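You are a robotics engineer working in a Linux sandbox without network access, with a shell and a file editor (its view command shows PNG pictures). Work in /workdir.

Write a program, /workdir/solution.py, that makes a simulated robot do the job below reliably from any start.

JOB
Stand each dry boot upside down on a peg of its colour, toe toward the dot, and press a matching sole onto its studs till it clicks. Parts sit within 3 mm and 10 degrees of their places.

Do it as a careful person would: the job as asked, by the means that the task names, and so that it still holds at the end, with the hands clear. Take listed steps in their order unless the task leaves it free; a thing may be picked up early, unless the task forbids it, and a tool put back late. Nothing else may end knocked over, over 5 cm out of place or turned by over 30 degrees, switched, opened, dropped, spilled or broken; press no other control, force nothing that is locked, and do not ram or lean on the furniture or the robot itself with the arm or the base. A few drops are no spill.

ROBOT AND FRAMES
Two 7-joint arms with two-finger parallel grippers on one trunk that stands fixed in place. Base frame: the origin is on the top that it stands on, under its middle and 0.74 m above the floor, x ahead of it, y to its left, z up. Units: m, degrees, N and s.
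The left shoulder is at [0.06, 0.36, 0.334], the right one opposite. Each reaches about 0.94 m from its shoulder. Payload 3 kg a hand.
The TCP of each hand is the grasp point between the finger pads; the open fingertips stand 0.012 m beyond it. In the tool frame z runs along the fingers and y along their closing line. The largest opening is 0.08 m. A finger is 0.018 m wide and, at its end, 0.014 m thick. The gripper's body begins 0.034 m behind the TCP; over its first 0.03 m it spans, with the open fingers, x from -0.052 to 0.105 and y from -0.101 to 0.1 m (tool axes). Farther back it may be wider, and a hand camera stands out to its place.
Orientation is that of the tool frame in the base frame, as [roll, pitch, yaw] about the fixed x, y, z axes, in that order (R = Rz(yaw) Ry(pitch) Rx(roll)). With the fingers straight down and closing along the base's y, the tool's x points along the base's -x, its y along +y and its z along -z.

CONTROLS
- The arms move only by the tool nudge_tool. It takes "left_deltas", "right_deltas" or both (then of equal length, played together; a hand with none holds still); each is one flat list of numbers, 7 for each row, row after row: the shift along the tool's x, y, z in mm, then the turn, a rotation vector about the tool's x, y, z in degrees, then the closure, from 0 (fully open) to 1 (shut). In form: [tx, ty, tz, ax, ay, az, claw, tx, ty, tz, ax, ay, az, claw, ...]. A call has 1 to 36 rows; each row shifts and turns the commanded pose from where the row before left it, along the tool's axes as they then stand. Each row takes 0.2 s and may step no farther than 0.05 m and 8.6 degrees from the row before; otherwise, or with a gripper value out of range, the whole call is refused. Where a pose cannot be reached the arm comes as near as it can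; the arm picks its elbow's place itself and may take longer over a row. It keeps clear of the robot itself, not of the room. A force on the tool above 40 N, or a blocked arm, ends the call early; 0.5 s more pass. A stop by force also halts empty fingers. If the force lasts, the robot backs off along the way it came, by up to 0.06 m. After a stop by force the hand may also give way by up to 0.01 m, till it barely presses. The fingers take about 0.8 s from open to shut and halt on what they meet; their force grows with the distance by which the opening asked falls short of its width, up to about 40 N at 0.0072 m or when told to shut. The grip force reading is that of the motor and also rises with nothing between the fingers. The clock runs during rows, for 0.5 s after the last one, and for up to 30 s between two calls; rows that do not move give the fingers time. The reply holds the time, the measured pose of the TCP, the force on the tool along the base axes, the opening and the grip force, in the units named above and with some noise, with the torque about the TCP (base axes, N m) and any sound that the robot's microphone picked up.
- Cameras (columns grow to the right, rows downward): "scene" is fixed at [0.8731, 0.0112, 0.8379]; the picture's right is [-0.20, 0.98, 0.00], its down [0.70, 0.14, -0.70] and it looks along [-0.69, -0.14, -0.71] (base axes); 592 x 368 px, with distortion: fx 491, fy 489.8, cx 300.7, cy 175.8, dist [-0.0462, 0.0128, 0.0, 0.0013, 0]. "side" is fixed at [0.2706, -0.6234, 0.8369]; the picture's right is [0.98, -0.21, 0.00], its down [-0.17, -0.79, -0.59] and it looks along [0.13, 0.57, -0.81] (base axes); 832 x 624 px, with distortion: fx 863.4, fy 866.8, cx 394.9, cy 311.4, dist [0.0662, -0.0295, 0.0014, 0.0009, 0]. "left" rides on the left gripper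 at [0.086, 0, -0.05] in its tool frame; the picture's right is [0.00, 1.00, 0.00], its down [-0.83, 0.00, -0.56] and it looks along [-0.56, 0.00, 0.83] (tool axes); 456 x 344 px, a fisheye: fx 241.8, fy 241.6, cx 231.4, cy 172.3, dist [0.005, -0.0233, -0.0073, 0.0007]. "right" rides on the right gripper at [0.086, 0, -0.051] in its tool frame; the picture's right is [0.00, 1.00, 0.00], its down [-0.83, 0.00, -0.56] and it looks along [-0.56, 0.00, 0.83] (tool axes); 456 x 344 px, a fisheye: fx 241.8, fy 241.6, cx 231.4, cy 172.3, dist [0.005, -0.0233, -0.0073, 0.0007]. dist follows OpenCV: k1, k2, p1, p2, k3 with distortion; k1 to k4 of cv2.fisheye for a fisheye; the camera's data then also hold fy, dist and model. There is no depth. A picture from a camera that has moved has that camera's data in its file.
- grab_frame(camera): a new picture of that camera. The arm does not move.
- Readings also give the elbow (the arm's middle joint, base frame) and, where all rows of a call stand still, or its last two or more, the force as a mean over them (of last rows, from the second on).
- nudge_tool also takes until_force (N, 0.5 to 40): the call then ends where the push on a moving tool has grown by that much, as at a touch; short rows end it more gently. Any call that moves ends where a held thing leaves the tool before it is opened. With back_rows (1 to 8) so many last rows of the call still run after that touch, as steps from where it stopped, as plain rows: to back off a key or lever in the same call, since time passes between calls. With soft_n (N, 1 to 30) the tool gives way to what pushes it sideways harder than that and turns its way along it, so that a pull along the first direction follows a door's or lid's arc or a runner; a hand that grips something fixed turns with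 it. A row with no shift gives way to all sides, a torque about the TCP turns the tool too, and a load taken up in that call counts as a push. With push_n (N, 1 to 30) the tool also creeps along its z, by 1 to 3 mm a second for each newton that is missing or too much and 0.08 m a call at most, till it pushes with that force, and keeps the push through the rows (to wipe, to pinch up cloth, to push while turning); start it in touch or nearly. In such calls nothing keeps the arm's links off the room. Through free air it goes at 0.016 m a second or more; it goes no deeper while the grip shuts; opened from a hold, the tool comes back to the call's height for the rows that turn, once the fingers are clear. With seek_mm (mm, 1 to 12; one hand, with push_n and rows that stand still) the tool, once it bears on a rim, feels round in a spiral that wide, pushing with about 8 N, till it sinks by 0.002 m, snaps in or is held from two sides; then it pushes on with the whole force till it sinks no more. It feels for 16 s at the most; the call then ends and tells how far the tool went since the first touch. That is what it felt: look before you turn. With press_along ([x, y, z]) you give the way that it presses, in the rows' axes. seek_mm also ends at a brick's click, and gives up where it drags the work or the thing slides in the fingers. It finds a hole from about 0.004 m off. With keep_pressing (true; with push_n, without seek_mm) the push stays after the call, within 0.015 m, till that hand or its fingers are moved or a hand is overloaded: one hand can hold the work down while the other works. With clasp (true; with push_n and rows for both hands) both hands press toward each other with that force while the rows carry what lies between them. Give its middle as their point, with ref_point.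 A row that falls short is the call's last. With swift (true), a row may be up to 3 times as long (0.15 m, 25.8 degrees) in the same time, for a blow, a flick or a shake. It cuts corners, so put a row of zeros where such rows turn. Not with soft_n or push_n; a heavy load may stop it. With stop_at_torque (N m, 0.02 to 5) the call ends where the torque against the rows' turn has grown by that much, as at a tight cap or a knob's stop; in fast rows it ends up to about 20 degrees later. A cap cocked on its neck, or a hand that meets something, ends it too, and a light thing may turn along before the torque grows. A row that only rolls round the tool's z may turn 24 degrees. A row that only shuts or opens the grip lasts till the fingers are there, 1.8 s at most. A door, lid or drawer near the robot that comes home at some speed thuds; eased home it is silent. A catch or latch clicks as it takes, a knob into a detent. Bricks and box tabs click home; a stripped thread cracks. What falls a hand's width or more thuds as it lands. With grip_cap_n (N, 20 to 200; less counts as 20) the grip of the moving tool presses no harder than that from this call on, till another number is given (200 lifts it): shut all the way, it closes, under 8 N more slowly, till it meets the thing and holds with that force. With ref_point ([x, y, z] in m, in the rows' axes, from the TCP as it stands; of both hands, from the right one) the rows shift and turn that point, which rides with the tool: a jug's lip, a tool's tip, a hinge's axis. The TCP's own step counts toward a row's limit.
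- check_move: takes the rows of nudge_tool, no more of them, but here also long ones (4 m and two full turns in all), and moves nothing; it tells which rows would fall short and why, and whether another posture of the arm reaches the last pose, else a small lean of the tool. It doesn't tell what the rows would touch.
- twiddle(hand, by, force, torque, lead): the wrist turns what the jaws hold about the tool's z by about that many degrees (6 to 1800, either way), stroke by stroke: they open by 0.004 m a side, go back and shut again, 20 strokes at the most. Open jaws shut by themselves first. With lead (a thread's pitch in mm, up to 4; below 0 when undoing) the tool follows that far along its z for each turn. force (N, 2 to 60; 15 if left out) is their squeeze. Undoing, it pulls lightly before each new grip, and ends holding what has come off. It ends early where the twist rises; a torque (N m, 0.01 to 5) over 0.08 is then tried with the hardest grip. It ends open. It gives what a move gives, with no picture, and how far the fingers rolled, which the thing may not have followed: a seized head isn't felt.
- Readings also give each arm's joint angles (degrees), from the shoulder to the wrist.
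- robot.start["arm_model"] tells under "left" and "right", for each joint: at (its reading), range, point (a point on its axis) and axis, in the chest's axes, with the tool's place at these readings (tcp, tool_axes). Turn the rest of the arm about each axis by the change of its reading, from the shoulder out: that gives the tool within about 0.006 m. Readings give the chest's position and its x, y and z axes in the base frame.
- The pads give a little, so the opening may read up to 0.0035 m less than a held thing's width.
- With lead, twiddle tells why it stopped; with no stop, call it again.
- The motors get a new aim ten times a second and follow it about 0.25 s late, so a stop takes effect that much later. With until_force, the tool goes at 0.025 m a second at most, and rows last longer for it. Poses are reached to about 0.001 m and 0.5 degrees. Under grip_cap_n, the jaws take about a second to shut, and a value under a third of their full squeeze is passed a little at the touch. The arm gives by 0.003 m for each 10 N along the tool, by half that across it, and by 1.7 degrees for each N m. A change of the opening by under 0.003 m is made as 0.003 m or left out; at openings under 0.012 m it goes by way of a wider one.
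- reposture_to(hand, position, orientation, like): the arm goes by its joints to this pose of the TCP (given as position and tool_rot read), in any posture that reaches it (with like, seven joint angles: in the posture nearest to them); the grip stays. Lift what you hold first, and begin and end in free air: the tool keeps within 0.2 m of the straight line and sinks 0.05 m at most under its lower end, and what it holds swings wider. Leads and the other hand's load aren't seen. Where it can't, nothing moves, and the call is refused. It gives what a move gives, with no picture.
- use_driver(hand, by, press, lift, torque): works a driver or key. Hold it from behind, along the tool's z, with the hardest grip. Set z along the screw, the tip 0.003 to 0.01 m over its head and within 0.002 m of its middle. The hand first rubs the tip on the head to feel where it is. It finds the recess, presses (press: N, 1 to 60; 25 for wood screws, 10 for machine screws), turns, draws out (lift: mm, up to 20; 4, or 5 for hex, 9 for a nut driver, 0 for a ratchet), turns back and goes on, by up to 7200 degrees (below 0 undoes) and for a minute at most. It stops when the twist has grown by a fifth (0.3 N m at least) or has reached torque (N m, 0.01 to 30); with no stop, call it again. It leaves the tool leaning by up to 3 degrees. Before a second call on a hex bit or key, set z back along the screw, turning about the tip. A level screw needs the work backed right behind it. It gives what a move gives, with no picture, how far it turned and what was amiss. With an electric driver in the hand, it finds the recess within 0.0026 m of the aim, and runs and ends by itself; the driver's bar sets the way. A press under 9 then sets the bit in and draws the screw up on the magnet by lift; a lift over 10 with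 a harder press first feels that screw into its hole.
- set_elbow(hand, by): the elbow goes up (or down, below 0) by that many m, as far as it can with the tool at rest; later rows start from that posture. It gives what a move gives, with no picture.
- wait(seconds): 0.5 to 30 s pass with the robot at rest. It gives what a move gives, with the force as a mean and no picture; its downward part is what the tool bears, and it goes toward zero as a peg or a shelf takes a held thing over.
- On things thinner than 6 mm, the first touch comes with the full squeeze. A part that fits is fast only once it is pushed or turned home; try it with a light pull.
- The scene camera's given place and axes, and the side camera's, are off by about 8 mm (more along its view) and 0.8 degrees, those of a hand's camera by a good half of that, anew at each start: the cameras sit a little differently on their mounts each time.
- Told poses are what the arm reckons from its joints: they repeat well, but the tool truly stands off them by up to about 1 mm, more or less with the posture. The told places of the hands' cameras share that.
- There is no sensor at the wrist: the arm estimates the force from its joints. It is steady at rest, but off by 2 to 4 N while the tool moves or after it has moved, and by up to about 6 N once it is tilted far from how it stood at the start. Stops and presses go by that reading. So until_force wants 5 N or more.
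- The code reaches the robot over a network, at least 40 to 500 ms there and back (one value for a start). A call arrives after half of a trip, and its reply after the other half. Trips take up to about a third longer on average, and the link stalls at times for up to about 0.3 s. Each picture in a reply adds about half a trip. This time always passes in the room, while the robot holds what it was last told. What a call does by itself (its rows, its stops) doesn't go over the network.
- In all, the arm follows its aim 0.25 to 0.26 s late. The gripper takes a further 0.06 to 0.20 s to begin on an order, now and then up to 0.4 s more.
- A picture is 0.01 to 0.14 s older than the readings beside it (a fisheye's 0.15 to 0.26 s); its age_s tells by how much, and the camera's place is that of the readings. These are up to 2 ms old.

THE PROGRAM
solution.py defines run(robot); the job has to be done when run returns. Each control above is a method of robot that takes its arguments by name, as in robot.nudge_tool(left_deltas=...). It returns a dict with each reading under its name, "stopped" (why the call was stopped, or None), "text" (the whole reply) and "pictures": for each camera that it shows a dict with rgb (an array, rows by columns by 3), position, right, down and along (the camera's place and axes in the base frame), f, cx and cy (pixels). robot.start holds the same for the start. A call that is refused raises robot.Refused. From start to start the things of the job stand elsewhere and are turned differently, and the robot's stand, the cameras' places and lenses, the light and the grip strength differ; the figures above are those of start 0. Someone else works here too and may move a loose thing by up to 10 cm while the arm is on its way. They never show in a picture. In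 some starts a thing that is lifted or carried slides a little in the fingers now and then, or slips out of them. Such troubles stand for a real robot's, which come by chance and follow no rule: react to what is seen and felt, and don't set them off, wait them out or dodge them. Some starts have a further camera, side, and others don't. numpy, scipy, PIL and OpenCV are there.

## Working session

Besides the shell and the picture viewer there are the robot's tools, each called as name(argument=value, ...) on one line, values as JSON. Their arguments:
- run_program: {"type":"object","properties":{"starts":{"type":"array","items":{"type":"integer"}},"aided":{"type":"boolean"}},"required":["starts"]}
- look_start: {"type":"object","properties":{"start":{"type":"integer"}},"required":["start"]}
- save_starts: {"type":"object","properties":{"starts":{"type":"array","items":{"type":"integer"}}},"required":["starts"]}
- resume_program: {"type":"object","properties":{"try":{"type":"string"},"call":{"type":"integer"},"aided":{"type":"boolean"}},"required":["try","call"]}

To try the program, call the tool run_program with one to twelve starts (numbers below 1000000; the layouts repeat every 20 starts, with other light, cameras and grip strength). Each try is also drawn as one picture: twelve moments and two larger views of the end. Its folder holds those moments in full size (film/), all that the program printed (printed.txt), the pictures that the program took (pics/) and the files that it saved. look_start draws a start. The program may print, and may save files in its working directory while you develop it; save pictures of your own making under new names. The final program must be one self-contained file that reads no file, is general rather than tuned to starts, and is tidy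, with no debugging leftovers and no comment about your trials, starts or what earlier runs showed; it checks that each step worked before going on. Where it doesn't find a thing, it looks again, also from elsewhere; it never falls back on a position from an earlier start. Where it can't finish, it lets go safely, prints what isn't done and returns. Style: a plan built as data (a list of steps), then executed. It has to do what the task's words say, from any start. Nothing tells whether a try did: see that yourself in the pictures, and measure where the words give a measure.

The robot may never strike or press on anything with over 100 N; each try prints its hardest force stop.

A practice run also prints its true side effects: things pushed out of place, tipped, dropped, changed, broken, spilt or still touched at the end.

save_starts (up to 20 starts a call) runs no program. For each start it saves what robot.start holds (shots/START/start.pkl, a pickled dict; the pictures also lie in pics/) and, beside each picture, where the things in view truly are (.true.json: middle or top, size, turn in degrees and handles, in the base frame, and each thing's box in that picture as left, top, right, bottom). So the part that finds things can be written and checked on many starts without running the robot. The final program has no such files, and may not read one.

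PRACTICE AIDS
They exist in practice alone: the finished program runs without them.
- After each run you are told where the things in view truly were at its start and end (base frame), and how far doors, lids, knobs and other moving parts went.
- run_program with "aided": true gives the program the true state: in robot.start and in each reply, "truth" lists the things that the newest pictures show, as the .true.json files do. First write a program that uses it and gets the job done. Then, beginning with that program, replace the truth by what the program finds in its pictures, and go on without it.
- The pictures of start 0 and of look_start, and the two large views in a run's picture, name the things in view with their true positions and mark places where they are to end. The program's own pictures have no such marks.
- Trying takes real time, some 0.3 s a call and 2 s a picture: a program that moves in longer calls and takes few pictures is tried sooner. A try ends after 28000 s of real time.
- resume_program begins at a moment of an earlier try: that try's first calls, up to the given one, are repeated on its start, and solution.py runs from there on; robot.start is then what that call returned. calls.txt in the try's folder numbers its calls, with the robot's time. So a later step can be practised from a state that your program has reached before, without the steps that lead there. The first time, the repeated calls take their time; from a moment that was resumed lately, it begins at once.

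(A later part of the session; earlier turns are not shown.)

```bash
cd /workdir; python3 -c "
import pickle,json,glob,os
import cv2,numpy as np
ims=[]
for i in range(20):
    s=pickle.load(open(f'shots/{i}/start.pkl','rb'))
    print('---',i, s['left_position'],s['right_position'],s['chest position'],s['arm_model']['left']['point'][0],s['arm_model']['right']['point'][0])
    P=s['pictures']
    for c in ['scene','side','left']:
        if c in P: print('  ',c,P[c]['position'],P[c]['along'],P[c]['f'],P[c]['rgb'].shape)
    seen={}
    for f in glob.glob(f'shots/{i}/pics/*.true.json'):
        for t in json.load(open(f))['things']:
            seen[(t['name'],tuple(t['centre']))]=t
    for k in sorted(seen): t=seen[k];print('    ',t['name'],t['centre'],t['size'],t['yaw'],t['tilt'],t['foot_top_z'],{a:b for a,b in t.items() if a not in ('name','centre','size','yaw','tilt','foot_top_z','box')} or '')
    ims.append(cv2.resize(P['scene']['rgb'][:,:,::-1],(592,368)))
for k in range(4):
    g=ims[k*6:k*6+6]
    while len(g)<6: g.append(np.zeros_like(ims[0]))
    cv2.imwrite(f'pics/m{k}.png',np.vstack([np.hstack(g[0:2]),np.hstack(g[2:4]),np.hstack(g[4:6])]))
"
```

```text
--- 0 [0.6369, 0.2141, 0.2577] [0.5755, -0.2873, 0.3468] [0.0, -0.0, 0.3339] [0.06, 0.36, 0.0] [0.06, -0.36, 0.0]
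   scene [0.8731 0.0112 0.8379] [-0.6855 -0.1379 -0.7148] 491.0 (368, 592, 3)
   side [ 0.2706 -0.6234  0.8369] [ 0.1257  0.5745 -0.8088] 863.4 (624, 832, 3)
   left [0.5507 0.2143 0.3072] [ 0.5631  0.001  -0.8264] 241.8 (344, 456, 3)
     dry blue boot [0.222, -0.254, 0.02] [0.022, 0.043, 0.044] 17.0 93 [0.007, 0.033] 
     dry blue boot [0.316, 0.088, 0.02] [0.022, 0.043, 0.044] -120.0 90 [0.009, 0.031] 
     dry pink boot [0.228, 0.153, 0.018] [0.018, 0.036, 0.036] 106.0 90 [0.009, 0.027] 
     dry pink boot [0.318, -0.186, 0.018] [0.018, 0.036, 0.036] 66.0 93 [0.008, 0.029] 
     large black sole [0.119, 0.052, 0.006] [0.024, 0.044, 0.011] -173.0 0 [0.0, 0.011] 
     large black sole [0.406, -0.088, 0.006] [0.024, 0.044, 0.011] 121.0 0 [0.0, 0.011] 
     small brown sole [0.123, -0.217, 0.006] [0.02, 0.037, 0.011] 94.0 0 [0.0, 0.011] 
     small brown sole [0.343, 0.25, 0.006] [0.02, 0.037, 0.011] -23.0 0 [0.0, 0.011] 
--- 1 [0.6314, -0.0236, 0.3367] [0.3573, -0.3805, 0.3348] [-0.0001, -0.0001, 0.334] [0.06, 0.36, 0.0] [0.06, -0.36, 0.0]
   scene [0.4454 0.5912 0.5763] [-0.153  -0.8103 -0.5657] 469.4 (368, 592, 3)
   side [ 0.9569 -0.2355  0.6457] [-0.811   0.1145 -0.5737] 863.4 (624, 832, 3)
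   left [ 0.5453 -0.0239  0.3863] [ 5.610e-01 -2.000e-04 -8.278e-01] 241.8 (344, 456, 3)
     clay doughnut [0.21, -0.63, 0.009] [0.04, 0.039, 0.018] -90.0 0 [0.0, 0.018] 
     dry blue boot [0.322, -0.254, 0.02] [0.022, 0.043, 0.044] 17.0 93 [0.007, 0.033] 
     dry blue boot [0.416, 0.088, 0.02] [0.022, 0.043, 0.044] -120.0 90 [0.009, 0.031] 
     dry pink boot [0.328, 0.153, 0.018] [0.018, 0.036, 0.036] 107.0 90 [0.009, 0.027] 
     dry pink boot [0.418, -0.186, 0.018] [0.018, 0.036, 0.036] 66.0 93 [0.008, 0.029] 
     large black sole [0.266, -0.184, 0.012] [0.024, 0.044, 0.011] 47.0 21 [-0.002, 0.025] 
     large black sole [0.416, -0.067, 0.015] [0.024, 0.044, 0.011] 148.0 0 [0.009, 0.02] 
     peg block [0.327, -0.05, 0.04] [0.184, 0.084, 0.061] 90.0 0 [0.009, 0.07] 
     small brown sole [0.199, -0.316, 0.006] [0.02, 0.037, 0.011] -83.0 0 [0.0, 0.011] 
     small brown sole [0.216, -0.063, 0.006] [0.02, 0.037, 0.011] 69.0 0 [0.0, 0.011] 
     small work board [0.375, -0.05, 0.005] [0.5, 0.2, 0.009] 90.0 0 [0.0, 0.009] 
--- 2 [0.6159, 0.1797, 0.2956] [0.4627, -0.2725, 0.2983] [0.0001, 0.0, 0.3342] [0.06, 0.36, 0.0] [0.06, -0.36, 0.0]
   scene [0.3231 0.7368 0.6214] [ 0.0388 -0.8275 -0.5602] 491.0 (368, 592, 3)
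   side [ 0.9354 -0.0972  0.723 ] [-0.7611  0.1199 -0.6374] 828.6 (624, 832, 3)
   left [0.5299 0.1799 0.3456] [ 0.5639  0.0016 -0.8259] 241.8 (344, 456, 3)
     dry blue boot [0.222, -0.204, 0.02] [0.022, 0.043, 0.044] 17.0 93 [0.007, 0.033] 
     dry blue boot [0.316, 0.138, 0.02] [0.022, 0.043, 0.044] -120.0 90 [0.009, 0.031] 
     dry pink boot [0.228, 0.203, 0.018] [0.018, 0.036, 0.036] 107.0 90 [0.009, 0.027] 
     dry pink boot [0.318, -0.136, 0.018] [0.018, 0.036, 0.036] 66.0 93 [0.008, 0.029] 
     large black sole [0.384, 0.028, 0.011] [0.024, 0.044, 0.011] 132.0 20 [-0.002, 0.025] 
     large black sole [0.404, 0.117, 0.006] [0.024, 0.044, 0.011] -130.0 0 [0.0, 0.011] 
     small brown sole [0.115, 0.124, 0.006] [0.02, 0.037, 0.011] -96.0 0 [0.0, 0.011] 
     small brown sole [0.426, -0.187, 0.006] [0.02, 0.037, 0.011] 85.0 0 [0.0, 0.011] 
     small work board [0.275, 0.0, 0.005] [0.5, 0.2, 0.009] 90.0 0 [0.0, 0.009] 
--- 3 [0.54, 0.3499, 0.2716] [0.5927, -0.2147, 0.3494] [-0.0001, 0.0001, 0.334] [0.06, 0.36, 0.0] [0.06, -0.36, 0.0]
   scene [0.8887 0.0907 0.8433] [-0.6999 -0.0749 -0.7103] 491.0 (368, 592, 3)
   side [0.2132 0.7293 0.8431] [ 0.1784 -0.6671 -0.7233] 680.4 (624, 832, 3)
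   left [0.4539 0.3503 0.3212] [ 0.5639 -0.001  -0.8259] 241.8 (344, 456, 3)
     dry blue boot [0.222, -0.154, 0.02] [0.022, 0.043, 0.044] 17.0 93 [0.007, 0.033] 
     dry blue boot [0.316, 0.188, 0.02] [0.022, 0.043, 0.044] -120.0 90 [0.009, 0.031] 
     dry pink boot [0.228, 0.253, 0.018] [0.018, 0.036, 0.036] 106.0 90 [0.009, 0.027] 
     dry pink boot [0.318, -0.086, 0.018] [0.018, 0.036, 0.036] 66.0 93 [0.008, 0.029] 
     large black sole [0.109, 0.097, 0.006] [0.024, 0.044, 0.011] -45.0 0 [0.0, 0.011] 
     large black sole [0.112, -0.011, 0.006] [0.024, 0.044, 0.011] 113.0 0 [0.0, 0.011] 
     small brown sole [0.278, 0.356, 0.006] [0.02, 0.037, 0.011] 80.0 0 [0.0, 0.011] 
     small brown sole [0.331, 0.093, 0.015] [0.02, 0.037, 0.011] -152.0 0 [0.009, 0.02] 
--- 4 [0.549, 0.1975, 0.2865] [0.4732, -0.2884, 0.3573] [0.0001, -0.0001, 0.334] [0.06, 0.36, 0.0] [0.06, -0.36, 0.0]
   scene [ 0.8115 -0.243   0.7626] [-0.5934  0.3493 -0.7251] 399.9 (368, 592, 3)
   side [0.2678 0.6442 0.7054] [ 0.0135 -0.7178 -0.6961] 754.7 (624, 832, 3)
   left [0.4627 0.1976 0.3361] [ 0.5629  0.0015 -0.8265] 241.8 (344, 456, 3)
     dry blue boot [0.222, -0.154, 0.02] [0.022, 0.043, 0.044] 17.0 93 [0.007, 0.033] 
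     dry blue boot [0.316, 0.188, 0.02] [0.022, 0.043, 0.044] -120.0 90 [0.009, 0.031] 
     dry pink boot [0.228, 0.253, 0.018] [0.018, 0.036, 0.036] 106.0 90 [0.009, 0.027] 
     dry pink boot [0.318, -0.086, 0.018] [0.018, 0.036, 0.036] 66.0 93 [0.008, 0.029] 
     large black sole [0.345, 0.107, 0.015] [0.024, 0.044, 0.011] 29.0 0 [0.009, 0.02] 
     large black sole [0.414, -0.212, 0.006] [0.024, 0.044, 0.011] -37.0 0 [0.0, 0.011] 
     peg block [0.227, 0.05, 0.04] [0.184, 0.084, 0.061] 90.0 0 [0.009, 0.07] 
     small brown sole [0.276, -0.243, 0.006] [0.02, 0.037, 0.011] 132.0 0 [0.0, 0.011] 
     small brown sole [0.371, 0.007, 0.015] [0.02, 0.037, 0.011] 8.0 0 [0.009, 0.02] 
     small work board [0.275, 0.05, 0.005] [0.5, 0.2, 0.009] 90.0 0 [0.0, 0.009] 
--- 5 [0.4964, 0.2352, 0.3069] [0.6711, -0.186, 0.3104] [0.0002, 0.0003, 0.3338] [0.06, 0.36, 0.0] [0.06, -0.36, 0.0]
   scene [0.9683 0.2737 0.7336] [-0.6499 -0.3852 -0.6551] 478.2 (368, 592, 3)
   side [ 0.6082 -0.563   0.7333] [-0.4065  0.6017 -0.6875] 863.4 (624, 832, 3)
   left [0.4097 0.2357 0.3563] [ 5.623e-01  1.000e-04 -8.269e-01] 241.8 (344, 456, 3)
     dry blue boot [0.322, -0.204, 0.02] [0.022, 0.043, 0.044] 17.0 93 [0.007, 0.033] 
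     dry blue boot [0.416, 0.138, 0.02] [0.022, 0.043, 0.044] -120.0 90 [0.009, 0.031] 
     dry pink boot [0.328, 0.203, 0.018] [0.018, 0.036, 0.036] 107.0 90 [0.009, 0.027] 
     dry pink boot [0.418, -0.136, 0.018] [0.018, 0.036, 0.036] 66.0 93 [0.008, 0.029] 
     large black sole [0.42, -0.017, 0.015] [0.024, 0.044, 0.011] 76.0 0 [0.009, 0.02] 
     large black sole [0.431, 0.278, 0.006] [0.024, 0.044, 0.011] -159.0 0 [0.0, 0.011] 
     peg block [0.327, 0.0, 0.04] [0.184, 0.084, 0.061] 90.0 0 [0.009, 0.07] 
     small brown sole [0.485, -0.057, 0.011] [0.02, 0.037, 0.011] 40.0 23 [-0.002, 0.024] 
     small brown sole [0.516, 0.139, 0.006] [0.02, 0.037, 0.011] 162.0 0 [0.0, 0.011] 
     small work board [0.375, 0.0, 0.005] [0.5, 0.2, 0.009] 90.0 0 [0.0, 0.009] 
--- 6 [0.4914, 0.3763, 0.3025] [0.5541, -0.0783, 0.2878] [-0.0001, 0.0001, 0.3341] [0.06, 0.36, 0.0] [0.06, -0.36, 0.0]
   scene [1.186  0.5711 0.8664] [-0.7062 -0.4003 -0.584 ] 491.0 (368, 592, 3)
   side [0.2421 0.7937 0.6681] [ 0.1079 -0.7538 -0.6482] 717.9 (624, 832, 3)
   left [0.4053 0.3764 0.3521] [ 5.627e-01  2.000e-04 -8.267e-01] 241.8 (344, 456, 3)
     dry blue boot [0.322, -0.154, 0.02] [0.022, 0.043, 0.044] 17.0 93 [0.007, 0.033] 
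     dry blue boot [0.416, 0.188, 0.02] [0.022, 0.043, 0.044] -120.0 90 [0.009, 0.031] 
     dry pink boot [0.328, 0.253, 0.018] [0.018, 0.036, 0.036] 106.0 90 [0.009, 0.027] 
     dry pink boot [0.418, -0.086, 0.018] [0.018, 0.036, 0.036] 66.0 93 [0.008, 0.029] 
     large black sole [0.204, -0.063, 0.006] [0.024, 0.044, 0.011] -122.0 0 [0.0, 0.011] 
     large black sole [0.33, 0.344, 0.006] [0.024, 0.044, 0.011] 127.0 0 [0.0, 0.011] 
     peg block [0.327, 0.05, 0.04] [0.184, 0.084, 0.061] 90.0 0 [0.009, 0.07] 
     small brown sole [0.389, 0.404, 0.006] [0.02, 0.037, 0.011] -31.0 0 [0.0, 0.011] 
     small brown sole [0.413, 0.028, 0.015] [0.02, 0.037, 0.011] 130.0 0 [0.009, 0.02] 
     small work board [0.375, 0.05, 0.005] [0.5, 0.2, 0.009] 90.0 0 [0.0, 0.009] 
--- 7 [0.569, -0.1076, 0.3035] [0.4229, -0.522, 0.2828] [0.0001, -0.0, 0.334] [0.06, 0.36, 0.0] [0.06, -0.36, 0.0]
   scene [0.5099 0.397  0.7082] [-0.3849 -0.604  -0.6979] 491.0 (368, 592, 3)
   side [ 0.6314 -0.5219  0.8605] [-0.5007  0.4233 -0.7551] 863.4 (624, 832, 3)
   left [ 0.4851 -0.1074  0.3498] [ 5.644e-01 -7.000e-04 -8.254e-01] 241.8 (344, 456, 3)
     clay doughnut [0.11, -0.68, 0.009] [0.04, 0.039, 0.018] -90.0 0 [0.0, 0.018] 
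     dry blue boot [0.222, -0.304, 0.02] [0.022, 0.043, 0.044] 17.0 93 [0.007, 0.033] 
     dry blue boot [0.316, 0.038, 0.02] [0.022, 0.043, 0.044] -120.0 90 [0.009, 0.031] 
     dry pink boot [0.228, 0.103, 0.018] [0.018, 0.036, 0.036] 106.0 90 [0.009, 0.027] 
     dry pink boot [0.318, -0.236, 0.018] [0.018, 0.036, 0.036] 66.0 93 [0.008, 0.029] 
     large black sole [0.123, -0.152, 0.006] [0.024, 0.044, 0.011] -126.0 0 [0.0, 0.011] 
     large black sole [0.311, -0.167, 0.015] [0.024, 0.044, 0.011] 81.0 0 [0.009, 0.02] 
     peg block [0.227, -0.1, 0.04] [0.184, 0.084, 0.061] 90.0 0 [0.009, 0.07] 
     small brown sole [0.203, -0.421, 0.006] [0.02, 0.037, 0.011] -110.0 0 [0.0, 0.011] 
     small brown sole [0.313, -0.069, 0.015] [0.02, 0.037, 0.011] -123.0 0 [0.009, 0.02] 
     small work board [0.275, -0.1, 0.005] [0.5, 0.2, 0.009] 90.0 0 [0.0, 0.009] 
--- 8 [0.4961, 0.2011, 0.2887] [0.5761, -0.1437, 0.3301] [0.0, -0.0, 0.334] [0.06, 0.36, 0.0] [0.06, -0.36, 0.0]
   scene [ 0.435  -0.55    0.7565] [-0.2366  0.627  -0.7422] 427.6 (368, 592, 3)
   side [0.2985 0.5823 0.8348] [ 0.0193 -0.5958 -0.8029] 735.3 (624, 832, 3)
   left [0.4102 0.2013 0.3384] [ 5.623e-01 -6.000e-04 -8.269e-01] 241.8 (344, 456, 3)
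     dry blue boot [0.272, -0.204, 0.02] [0.022, 0.043, 0.044] 17.0 93 [0.007, 0.033] 
     dry blue boot [0.366, 0.138, 0.02] [0.022, 0.043, 0.044] -120.0 90 [0.009, 0.031] 
     dry pink boot [0.278, 0.203, 0.018] [0.018, 0.036, 0.036] 106.0 90 [0.009, 0.027] 
     dry pink boot [0.368, -0.136, 0.018] [0.018, 0.036, 0.036] 66.0 93 [0.008, 0.029] 
     large black sole [0.171, 0.157, 0.006] [0.024, 0.044, 0.011] -152.0 0 [0.0, 0.011] 
     large black sole [0.46, -0.167, 0.006] [0.024, 0.044, 0.011] -160.0 0 [0.0, 0.011] 
     peg block [0.277, 0.0, 0.04] [0.184, 0.084, 0.061] 90.0 0 [0.009, 0.07] 
     small brown sole [0.362, 0.299, 0.006] [0.02, 0.037, 0.011] 36.0 0 [0.0, 0.011] 
     small brown sole [0.457, -0.004, 0.006] [0.02, 0.037, 0.011] 107.0 0 [0.0, 0.011] 
     small work board [0.325, 0.0, 0.005] [0.5, 0.2, 0.009] 90.0 0 [0.0, 0.009] 
--- 9 [0.6437, 0.1688, 0.3381] [0.5779, -0.3219, 0.2988] [-0.0, 0.0, 0.334] [0.06, 0.36, 0.0] [0.06, -0.36, 0.0]
   scene [ 0.9939 -0.2346  0.6851] [-0.7478  0.3473 -0.5659] 491.0 (368, 592, 3)
   side [0.7388 0.5483 0.6591] [-0.5441 -0.6155 -0.5702] 863.4 (624, 832, 3)
   left [0.5579 0.1689 0.3878] [ 0.5608 -0.0015 -0.8279] 241.8 (344, 456, 3)
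     dry blue boot [0.272, -0.204, 0.02] [0.022, 0.043, 0.044] 17.0 93 [0.007, 0.033] 
     dry blue boot [0.366, 0.138, 0.02] [0.022, 0.043, 0.044] -120.0 90 [0.009, 0.031] 
     dry pink boot [0.278, 0.203, 0.018] [0.018, 0.036, 0.036] 106.0 90 [0.009, 0.027] 
     dry pink boot [0.368, -0.136, 0.018] [0.018, 0.036, 0.036] 66.0 93 [0.008, 0.029] 
     large black sole [0.163, -0.073, 0.006] [0.024, 0.044, 0.011] -50.0 0 [0.0, 0.011] 
     large black sole [0.355, 0.067, 0.015] [0.024, 0.044, 0.011] -157.0 0 [0.009, 0.02] 
     small brown sole [0.174, 0.156, 0.006] [0.02, 0.037, 0.011] -139.0 0 [0.0, 0.011] 
     small brown sole [0.374, -0.027, 0.015] [0.02, 0.037, 0.011] -44.0 0 [0.009, 0.02] 
--- 10 [0.4918, 0.1527, 0.3301] [0.5952, -0.2591, 0.355] [-0.0001, 0.0, 0.334] [0.06, 0.36, 0.0] [0.06, -0.36, 0.0]
   scene [ 0.2852 -0.6905  0.8066] [ 0.0814  0.6695 -0.7384] 475.8 (368, 592, 3)
   side [0.4039 0.5987 0.8511] [-0.2878 -0.5805 -0.7617] 863.4 (624, 832, 3)
   left [0.4056 0.1527 0.3797] [ 5.623e-01  8.000e-04 -8.270e-01] 241.8 (344, 456, 3)
     dry blue boot [0.172, -0.154, 0.02] [0.022, 0.043, 0.044] 17.0 93 [0.007, 0.033] 
     dry blue boot [0.266, 0.188, 0.02] [0.022, 0.043, 0.044] -120.0 90 [0.009, 0.031] 
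     dry pink boot [0.178, 0.253, 0.018] [0.018, 0.036, 0.036] 106.0 90 [0.009, 0.027] 
     dry pink boot [0.268, -0.086, 0.018] [0.018, 0.036, 0.036] 66.0 93 [0.008, 0.029] 
     large black sole [0.192, -0.275, 0.006] [0.024, 0.044, 0.011] -169.0 0 [0.0, 0.011] 
     large black sole [0.283, -0.019, 0.015] [0.024, 0.044, 0.011] 80.0 0 [0.009, 0.02] 
     small brown sole [0.091, 0.151, 0.006] [0.02, 0.037, 0.011] 9.0 0 [0.0, 0.011] 
     small brown sole [0.27, 0.09, 0.015] [0.02, 0.037, 0.011] 38.0 0 [0.009, 0.02] 
     small work board [0.225, 0.05, 0.005] [0.5, 0.2, 0.009] 90.0 0 [0.0, 0.009] 
--- 11 [0.5005, 0.4479, 0.2794] [0.5664, -0.0422, 0.3402] [0.0001, -0.0001, 0.334] [0.06, 0.36, 0.0] [0.06, -0.36, 0.0]
   scene [ 0.5124 -0.4783  0.7637] [-0.3796  0.5126 -0.7701] 380.6 (368, 592, 3)
   side [1.0029 0.1055 0.6522] [-0.8214  0.0675 -0.5663] 721.9 (624, 832, 3)
   left [0.4141 0.4478 0.3293] [ 5.610e-01  2.000e-04 -8.278e-01] 241.8 (344, 456, 3)
     dry blue boot [0.272, -0.154, 0.02] [0.022, 0.043, 0.044] 17.0 93 [0.007, 0.033] 
     dry blue boot [0.366, 0.188, 0.02] [0.022, 0.043, 0.044] -120.0 90 [0.009, 0.031] 
     dry pink boot [0.278, 0.253, 0.018] [0.018, 0.036, 0.036] 107.0 90 [0.009, 0.027] 
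     dry pink boot [0.368, -0.086, 0.018] [0.018, 0.036, 0.036] 66.0 93 [0.008, 0.029] 
     large black sole [0.31, 0.369, 0.006] [0.024, 0.044, 0.011] -99.0 0 [0.0, 0.011] 
     large black sole [0.431, -0.189, 0.012] [0.024, 0.044, 0.011] -150.0 27 [-0.002, 0.026] 
     peg block [0.277, 0.05, 0.04] [0.184, 0.084, 0.061] 90.0 0 [0.009, 0.07] 
     small brown sole [0.236, 0.175, 0.015] [0.02, 0.037, 0.011] 16.0 0 [0.009, 0.02] 
     small brown sole [0.387, 0.007, 0.015] [0.02, 0.037, 0.011] 21.0 0 [0.009, 0.02] 
     small work board [0.325, 0.05, 0.005] [0.5, 0.2, 0.009] 90.0 0 [0.0, 0.009] 
--- 12 [0.6627, 0.2239, 0.3106] [0.5203, -0.2428, 0.2807] [-0.0001, -0.0002, 0.3342] [0.06, 0.36, 0.0] [0.06, -0.36, 0.0]
   scene [1.0672 0.0571 0.623 ] [-0.852  -0.0619 -0.5198] 491.0 (368, 592, 3)
   side [0.2686 0.9958 0.8566] [ 0.1285 -0.7882 -0.6019] 863.4 (624, 832, 3)
   left [0.5762 0.2241 0.3601] [ 0.5616  0.     -0.8274] 241.8 (344, 456, 3)
     dry blue boot [0.272, -0.204, 0.02] [0.022, 0.043, 0.044] 17.0 93 [0.007, 0.033] 
     dry blue boot [0.366, 0.138, 0.02] [0.022, 0.043, 0.044] -120.0 90 [0.009, 0.031] 
     dry pink boot [0.278, 0.203, 0.018] [0.018, 0.036, 0.036] 107.0 90 [0.009, 0.027] 
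     dry pink boot [0.368, -0.136, 0.018] [0.018, 0.036, 0.036] 66.0 93 [0.008, 0.029] 
     large black sole [0.419, 0.041, 0.015] [0.024, 0.044, 0.011] 72.0 0 [0.009, 0.02] 
     large black sole [0.433, -0.044, 0.012] [0.024, 0.044, 0.011] -82.0 19 [-0.001, 0.025] 
     peg block [0.277, 0.0, 0.04] [0.184, 0.084, 0.061] 90.0 0 [0.009, 0.07] 
     small brown sole [0.147, -0.214, 0.006] [0.02, 0.037, 0.011] 26.0 0 [0.0, 0.011] 
     small brown sole [0.458, 0.229, 0.006] [0.02, 0.037, 0.011] -149.0 0 [0.0, 0.011] 
     small work board [0.325, 0.0, 0.005] [0.5, 0.2, 0.009] 90.0 0 [0.0, 0.009] 
--- 13 [0.5391, 0.3934, 0.306] [0.5445, -0.1701, 0.3021] [-0.0, 0.0001, 0.3341] [0.06, 0.36, 0.0] [0.06, -0.36, 0.0]
   scene [0.4216 0.7643 0.7117] [-0.225  -0.7356 -0.6389] 491.0 (368, 592, 3)
   side [0.8325 0.1768 0.8375] [-0.6636 -0.1148 -0.7392] 719.4 (624, 832, 3)
   left [0.4526 0.3935 0.3555] [ 5.639e-01  5.000e-04 -8.259e-01] 241.8 (344, 456, 3)
     dry blue boot [0.222, -0.104, 0.02] [0.022, 0.043, 0.044] 17.0 93 [0.007, 0.033] 
     dry blue boot [0.316, 0.238, 0.02] [0.022, 0.043, 0.044] -120.0 90 [0.009, 0.031] 
     dry pink boot [0.228, 0.303, 0.018] [0.018, 0.036, 0.036] 106.0 90 [0.009, 0.027] 
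     dry pink boot [0.318, -0.036, 0.018] [0.018, 0.036, 0.036] 66.0 93 [0.008, 0.029] 
     large black sole [0.107, -0.195, 0.006] [0.024, 0.044, 0.011] 167.0 0 [0.0, 0.011] 
     large black sole [0.221, 0.227, 0.015] [0.024, 0.044, 0.011] 109.0 0 [0.009, 0.02] 
     small brown sole [0.36, 0.034, 0.015] [0.02, 0.037, 0.011] -104.0 0 [0.009, 0.02] 
     small brown sole [0.421, -0.126, 0.006] [0.02, 0.037, 0.011] 166.0 0 [0.0, 0.011] 
--- 14 [0.6179, 0.2313, 0.2559] [0.4718, -0.3018, 0.2888] [-0.0002, -0.0001, 0.334] [0.06, 0.36, 0.0] [0.06, -0.36, 0.0]
   scene [ 0.795 -0.066  0.893] [-0.6215 -0.037  -0.7825] 490.5 (368, 592, 3)
   side [ 1.2623 -0.0932  1.4797] [-0.6281  0.0525 -0.7764] 863.4 (624, 832, 3)
   left [0.5316 0.2313 0.3056] [ 0.5632 -0.001  -0.8263] 241.8 (344, 456, 3)
     dry blue boot [0.222, -0.204, 0.02] [0.022, 0.043, 0.044] 17.0 93 [0.007, 0.033] 
     dry blue boot [0.316, 0.138, 0.02] [0.022, 0.043, 0.044] -120.0 90 [0.009, 0.031] 
     dry pink boot [0.228, 0.203, 0.018] [0.018, 0.036, 0.036] 107.0 90 [0.009, 0.027] 
     dry pink boot [0.318, -0.136, 0.018] [0.018, 0.036, 0.036] 66.0 93 [0.008, 0.029] 
     large black sole [0.381, -0.097, 0.012] [0.024, 0.044, 0.011] -43.0 24 [-0.002, 0.027] 
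     large black sole [0.397, 0.057, 0.006] [0.024, 0.044, 0.011] -105.0 0 [0.0, 0.011] 
     small brown sole [0.112, -0.163, 0.006] [0.02, 0.037, 0.011] 106.0 0 [0.0, 0.011] 
     small brown sole [0.413, 0.125, 0.006] [0.02, 0.037, 0.011] -170.0 0 [0.0, 0.011] 
--- 15 [0.6252, 0.0387, 0.2968] [0.4616, -0.4937, 0.2847] [-0.0002, -0.0001, 0.3341] [0.06, 0.36, 0.0] [0.06, -0.36, 0.0]
   scene [ 0.9648 -0.3236  0.681 ] [-0.8126  0.2012 -0.5469] 477.8 (368, 592, 3)
   side [0.7303 0.4597 0.6799] [-0.5784 -0.4849 -0.6559] 758.6 (624, 832, 3)
   left [0.5388 0.0388 0.3465] [ 0.5614 -0.0016 -0.8275] 241.8 (344, 456, 3)
     dry blue boot [0.222, -0.254, 0.02] [0.022, 0.043, 0.044] 17.0 93 [0.007, 0.033] 
     dry blue boot [0.316, 0.088, 0.02] [0.022, 0.043, 0.044] -120.0 90 [0.009, 0.031] 
     dry pink boot [0.228, 0.153, 0.018] [0.018, 0.036, 0.036] 106.0 90 [0.009, 0.027] 
     dry pink boot [0.318, -0.186, 0.018] [0.018, 0.036, 0.036] 66.0 93 [0.008, 0.029] 
     large black sole [0.289, -0.354, 0.006] [0.024, 0.044, 0.011] 144.0 0 [0.0, 0.011] 
     large black sole [0.416, 0.21, 0.006] [0.024, 0.044, 0.011] 0.0 0 [0.0, 0.011] 
     small brown sole [0.123, 0.014, 0.006] [0.02, 0.037, 0.011] 162.0 0 [0.0, 0.011] 
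     small brown sole [0.143, -0.157, 0.006] [0.02, 0.037, 0.011] 10.0 0 [0.0, 0.011] 
--- 16 [0.5272, 0.2661, 0.3131] [0.5849, -0.167, 0.3343] [0.0, 0.0001, 0.334] [0.06, 0.36, 0.0] [0.06, -0.36, 0.0]
   scene [ 0.1988 -0.7404  0.6125] [ 0.2025  0.8309 -0.5182] 491.0 (368, 592, 3)
   side [0.9888 0.0045 0.6124] [-0.8474  0.055  -0.5282] 828.0 (624, 832, 3)
   left [0.4411 0.2661 0.3632] [ 0.5625  0.0009 -0.8268] 241.8 (344, 456, 3)
     dry blue boot [0.222, -0.154, 0.02] [0.022, 0.043, 0.044] 17.0 93 [0.007, 0.033] 
     dry blue boot [0.316, 0.188, 0.02] [0.022, 0.043, 0.044] -120.0 90 [0.009, 0.031] 
     dry pink boot [0.228, 0.253, 0.018] [0.018, 0.036, 0.036] 107.0 90 [0.009, 0.027] 
     dry pink boot [0.318, -0.086, 0.018] [0.018, 0.036, 0.036] 66.0 93 [0.008, 0.029] 
     large black sole [0.1, 0.235, 0.006] [0.024, 0.044, 0.011] 124.0 0 [0.0, 0.011] 
     large black sole [0.415, 0.021, 0.006] [0.024, 0.044, 0.011] 110.0 0 [0.0, 0.011] 
     small brown sole [0.148, 0.038, 0.006] [0.02, 0.037, 0.011] 102.0 0 [0.0, 0.011] 
     small brown sole [0.39, 0.169, 0.01] [0.02, 0.037, 0.011] -138.0 19 [-0.002, 0.021] 
--- 17 [0.53, 0.1811, 0.2697] [0.5221, -0.2024, 0.3398] [0.0001, 0.0001, 0.334] [0.06, 0.36, 0.0] [0.06, -0.36, 0.0]
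   scene [ 0.24   -0.5662  0.7663] [ 0.1069  0.6399 -0.761 ] 491.0 (368, 592, 3)
   side [0.4816 0.5532 0.7663] [-0.325  -0.5682 -0.756 ] 790.0 (624, 832, 3)
   left [0.4438 0.1808 0.3194] [ 0.5606  0.0028 -0.8281] 241.8 (344, 456, 3)
     dry blue boot [0.222, -0.204, 0.02] [0.022, 0.043, 0.044] 17.0 93 [0.007, 0.033] 
     dry blue boot [0.316, 0.138, 0.02] [0.022, 0.043, 0.044] -120.0 90 [0.009, 0.031] 
     dry pink boot [0.228, 0.203, 0.018] [0.018, 0.036, 0.036] 106.0 90 [0.009, 0.027] 
     dry pink boot [0.318, -0.136, 0.018] [0.018, 0.036, 0.036] 66.0 93 [0.008, 0.029] 
     large black sole [0.324, -0.053, 0.015] [0.024, 0.044, 0.011] -131.0 0 [0.009, 0.02] 
     large black sole [0.405, 0.036, 0.006] [0.024, 0.044, 0.011] 144.0 0 [0.0, 0.011] 
     peg block [0.227, 0.0, 0.04] [0.184, 0.084, 0.061] 90.0 0 [0.009, 0.07] 
     small brown sole [0.12, -0.174, 0.006] [0.02, 0.037, 0.011] 142.0 0 [0.0, 0.011] 
     small brown sole [0.358, 0.247, 0.015] [0.02, 0.037, 0.011] -163.0 0 [0.009, 0.02] 
     small work board [0.275, 0.0, 0.005] [0.5, 0.2, 0.009] 90.0 0 [0.0, 0.009] 
--- 18 [0.5404, -0.0316, 0.2642] [0.3662, -0.4471, 0.2932] [-0.0002, -0.0001, 0.3341] [0.06, 0.36, 0.0] [0.06, -0.36, 0.0]
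   scene [0.5606 0.4311 0.7212] [-0.3509 -0.561  -0.7498] 417.1 (368, 592, 3)
   side [ 0.7831 -0.4252  0.7215] [-0.5687  0.4033 -0.7169] 675.3 (624, 832, 3)
   left [ 0.4541 -0.0317  0.3136] [ 5.611e-01  3.000e-04 -8.278e-01] 241.8 (344, 456, 3)
     clay doughnut [0.16, -0.68, 0.009] [0.04, 0.039, 0.018] -90.0 0 [0.0, 0.018] 
     dry blue boot [0.272, -0.304, 0.02] [0.022, 0.043, 0.044] 17.0 93 [0.007, 0.033] 
     dry blue boot [0.366, 0.038, 0.02] [0.022, 0.043, 0.044] -120.0 90 [0.009, 0.031] 
     dry pink boot [0.278, 0.103, 0.018] [0.018, 0.036, 0.036] 106.0 90 [0.009, 0.027] 
     dry pink boot [0.368, -0.236, 0.018] [0.018, 0.036, 0.036] 66.0 93 [0.008, 0.029] 
     large black sole [0.185, -0.134, 0.006] [0.024, 0.044, 0.011] 44.0 0 [0.0, 0.011] 
     large black sole [0.414, -0.162, 0.015] [0.024, 0.044, 0.011] 180.0 0 [0.009, 0.02] 
     peg block [0.277, -0.1, 0.04] [0.184, 0.084, 0.061] 90.0 0 [0.009, 0.07] 
     small brown sole [0.454, 0.152, 0.006] [0.02, 0.037, 0.011] 126.0 0 [0.0, 0.011] 
     small brown sole [0.471, -0.281, 0.006] [0.02, 0.037, 0.011] -72.0 0 [0.0, 0.011] 
     small work board [0.325, -0.1, 0.005] [0.5, 0.2, 0.009] 90.0 0 [0.0, 0.009] 
--- 19 [0.5264, 0.2652, 0.3383] [0.5782, -0.1889, 0.3549] [-0.0, 0.0001, 0.3338] [0.06, 0.36, 0.0] [0.06, -0.36, 0.0]
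   scene [0.3352 0.6894 0.8116] [-0.1229 -0.6405 -0.758 ] 427.7 (368, 592, 3)
   side [ 0.4557 -0.5116  0.8115] [-0.2701  0.5862 -0.7638] 863.4 (624, 832, 3)
   left [0.44   0.2653 0.3881] [ 5.626e-01  2.000e-04 -8.267e-01] 241.8 (344, 456, 3)
     dry blue boot [0.222, -0.154, 0.02] [0.022, 0.043, 0.044] 17.0 93 [0.007, 0.033] 
     dry blue boot [0.316, 0.188, 0.02] [0.022, 0.043, 0.044] -120.0 90 [0.009, 0.031] 
     dry pink boot [0.228, 0.253, 0.018] [0.018, 0.036, 0.036] 106.0 90 [0.009, 0.027] 
     dry pink boot [0.318, -0.086, 0.018] [0.018, 0.036, 0.036] 66.0 93 [0.008, 0.029] 
     large black sole [0.131, 0.103, 0.006] [0.024, 0.044, 0.011] -5.0 0 [0.0, 0.011] 
     large black sole [0.336, 0.341, 0.006] [0.024, 0.044, 0.011] -144.0 0 [0.0, 0.011] 
     small brown sole [0.127, 0.009, 0.006] [0.02, 0.037, 0.011] -96.0 0 [0.0, 0.011] 
     small brown sole [0.418, 0.011, 0.006] [0.02, 0.037, 0.011] 140.0 0 [0.0, 0.011] 
```

View /workdir/pics/m0.png

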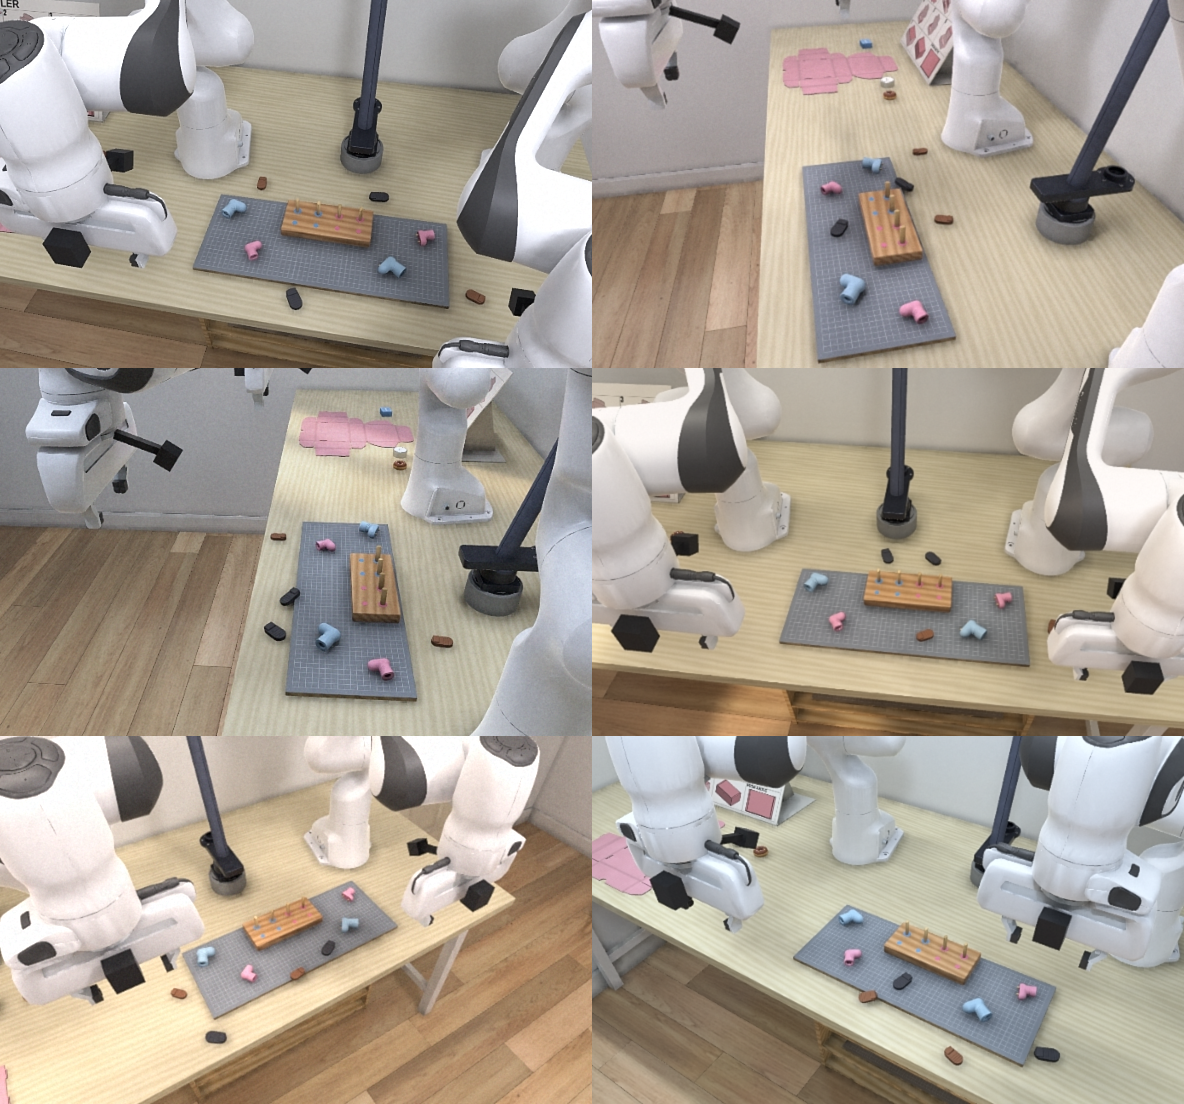

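View /workdir/pics/m1.png

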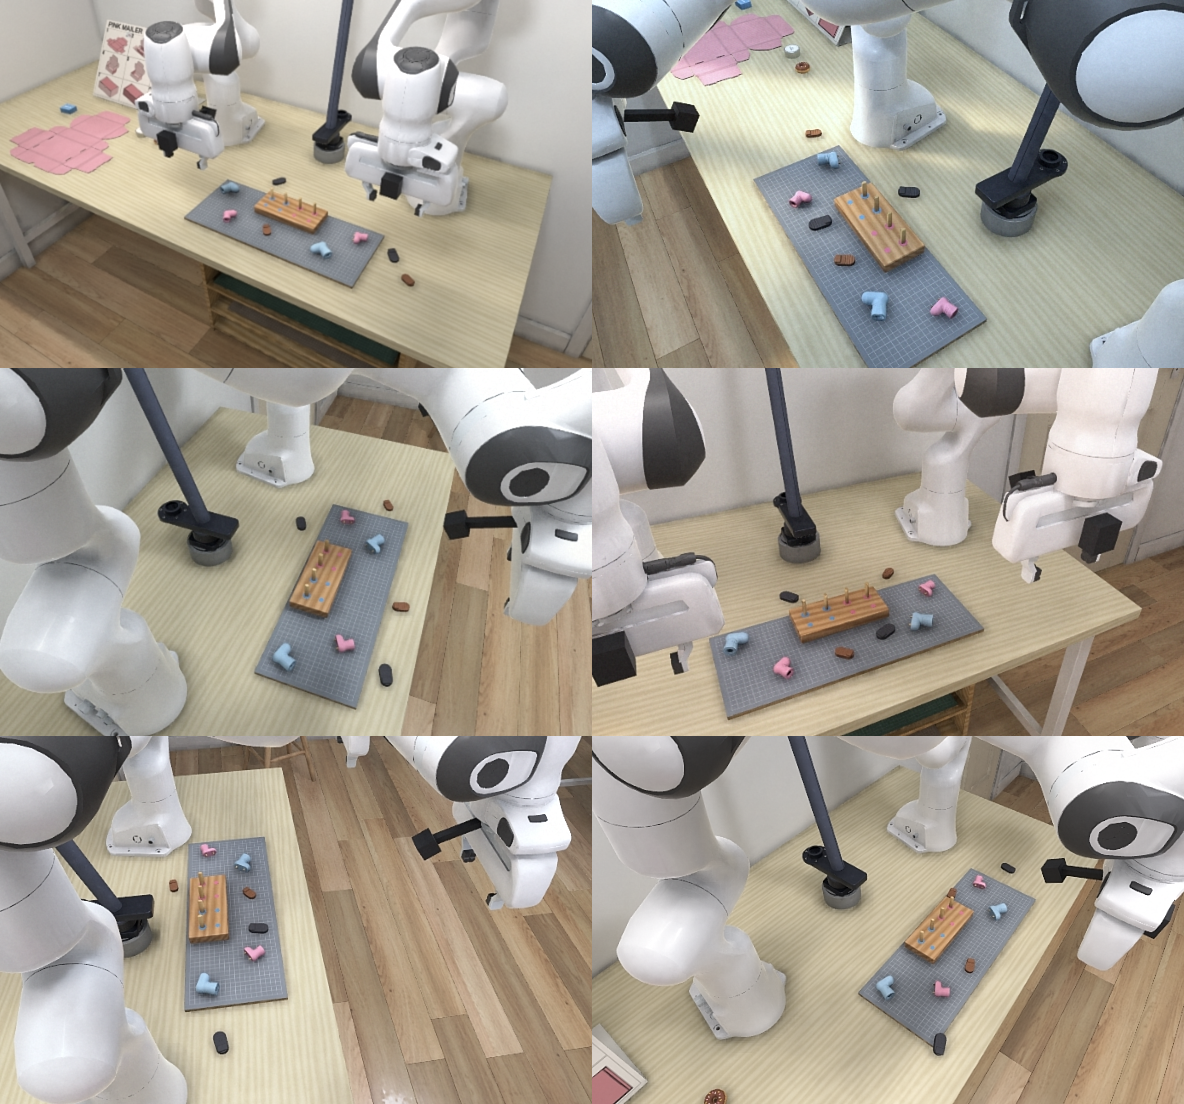

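View /workdir/pics/m2.png

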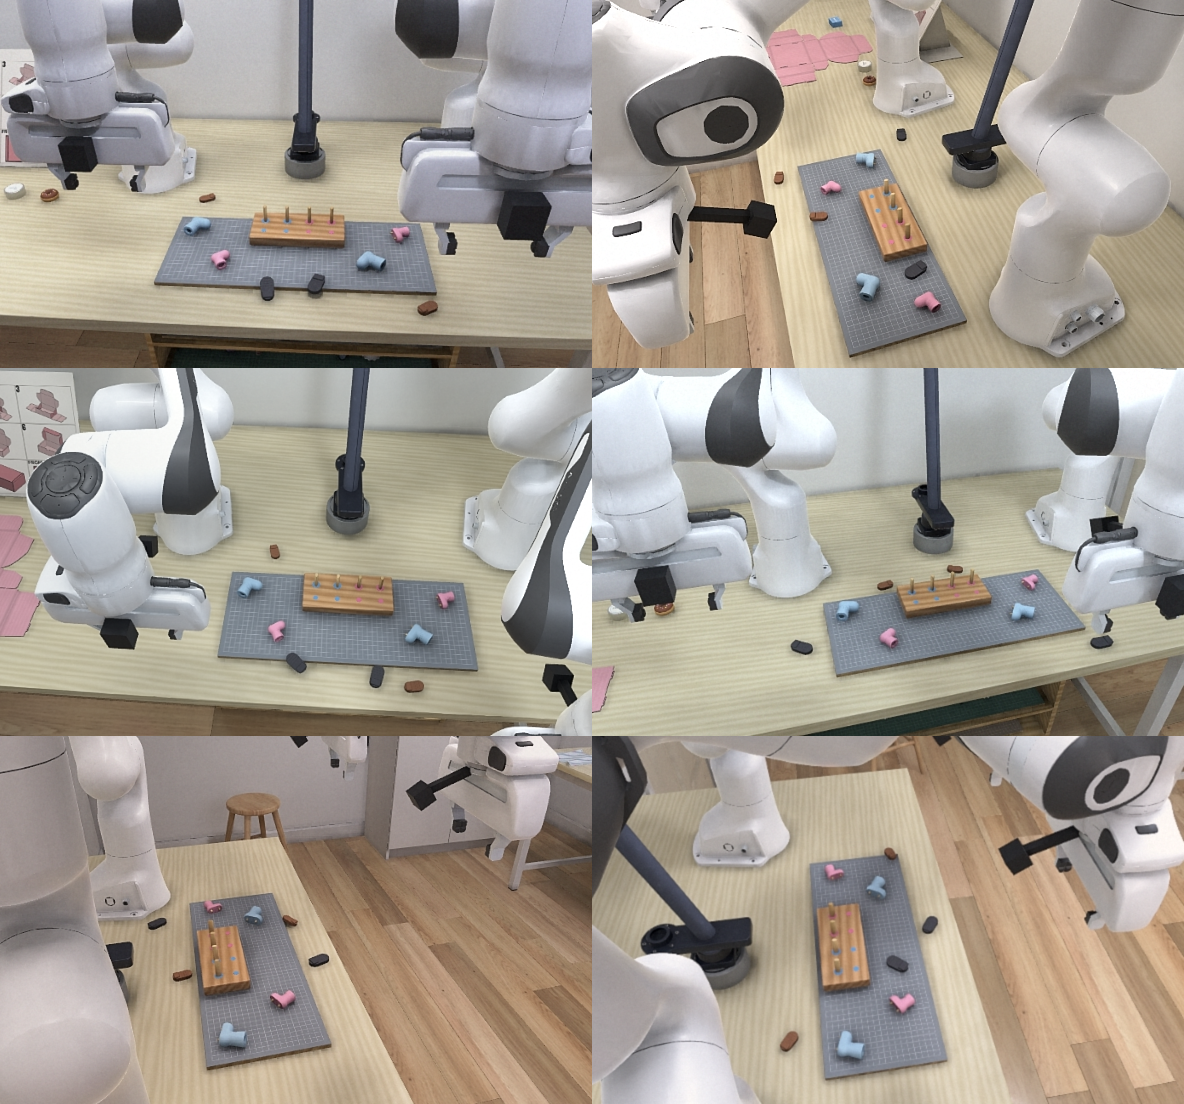

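```bash
cd /workdir; python3 -c "
import pickle,json,glob,os
import cv2,numpy as np
rows=[]
for i in [0,1,4,5,9,11,13,18]:
    s=pickle.load(open(f'shots/{i}/start.pkl','rb'))
    im=s['pictures']['side']['rgb'][:,:,::-1]
    T=json.load(open(f'shots/{i}/pics/000_side.true.json'))['things']
    r=[]
    for t in T:
        if 'boot' in t['name'] or 'sole' in t['name']:
            b=t['box'];c=((b[0]+b[2])/2,(b[1]+b[3])/2)
            r.append(cv2.resize(cv2.getRectSubPix(im,(60,60),c),(160,160),interpolation=cv2.INTER_CUBIC))
    while len(r)<8: r.append(np.zeros((160,160,3),np.uint8))
    rows.append(np.hstack(r[:8]))
cv2.imwrite('pics/z.png',np.vstack(rows))
"
```

```text
(no output)
```

View /workdir/pics/z.png

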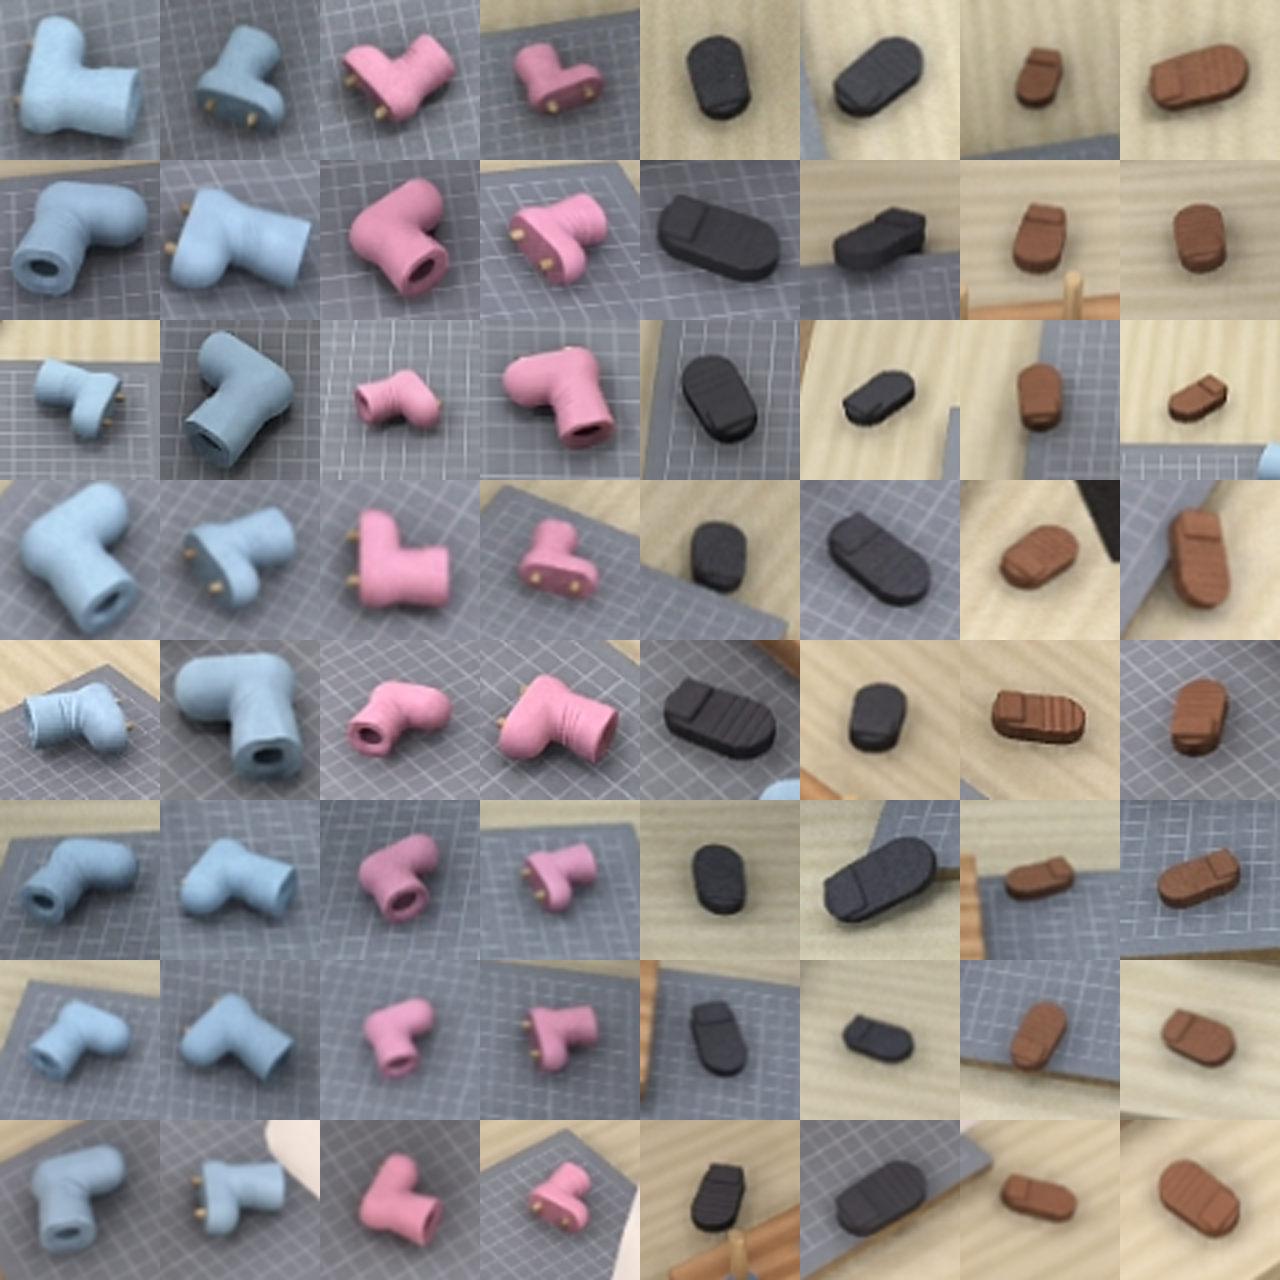

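look_start(start=1)

```text
t: 0.0
left_position: [0.6314, -0.0236, 0.3367]
left_tool_rot: [-180.0, 0.0, 180.0]
left_contact_force: [0.0, 0.0, 0.0]
left_moment: [0.0, 0.0, 0.0]
left_opening: 0.08
left_grasp_force: 0.1
left_joint angles: [29.6, 25.4, 5.4, 82.7, -2.4, 72.0, 35.2]
left_elbow: [0.2389, 0.25, 0.584]
right_position: [0.3573, -0.3805, 0.3348]
right_tool_rot: [179.9, 0.0, 179.9]
right_contact_force: [0.0, 0.0, 0.0]
right_moment: [0.0, 0.0, 0.0]
right_opening: 0.08
right_grasp_force: 0.1
right_joint angles: [-2.0, -47.5, -1.8, 159.4, -1.4, 68.1, -2.6]
right_elbow: [-0.117, -0.3562, 0.6079]
chest position: [-0.0001, -0.0001, 0.334]
chest axes: [[1.0, 0.0, 0.0], [0.0, 1.0, 0.0], [0.0, 0.0, 1.0]]
pictures: runs/002_start1/pics/000_scene.png, runs/002_start1/pics/000_right.png, runs/002_start1/pics/000_left.png, runs/002_start1/pics/000_side.png
```

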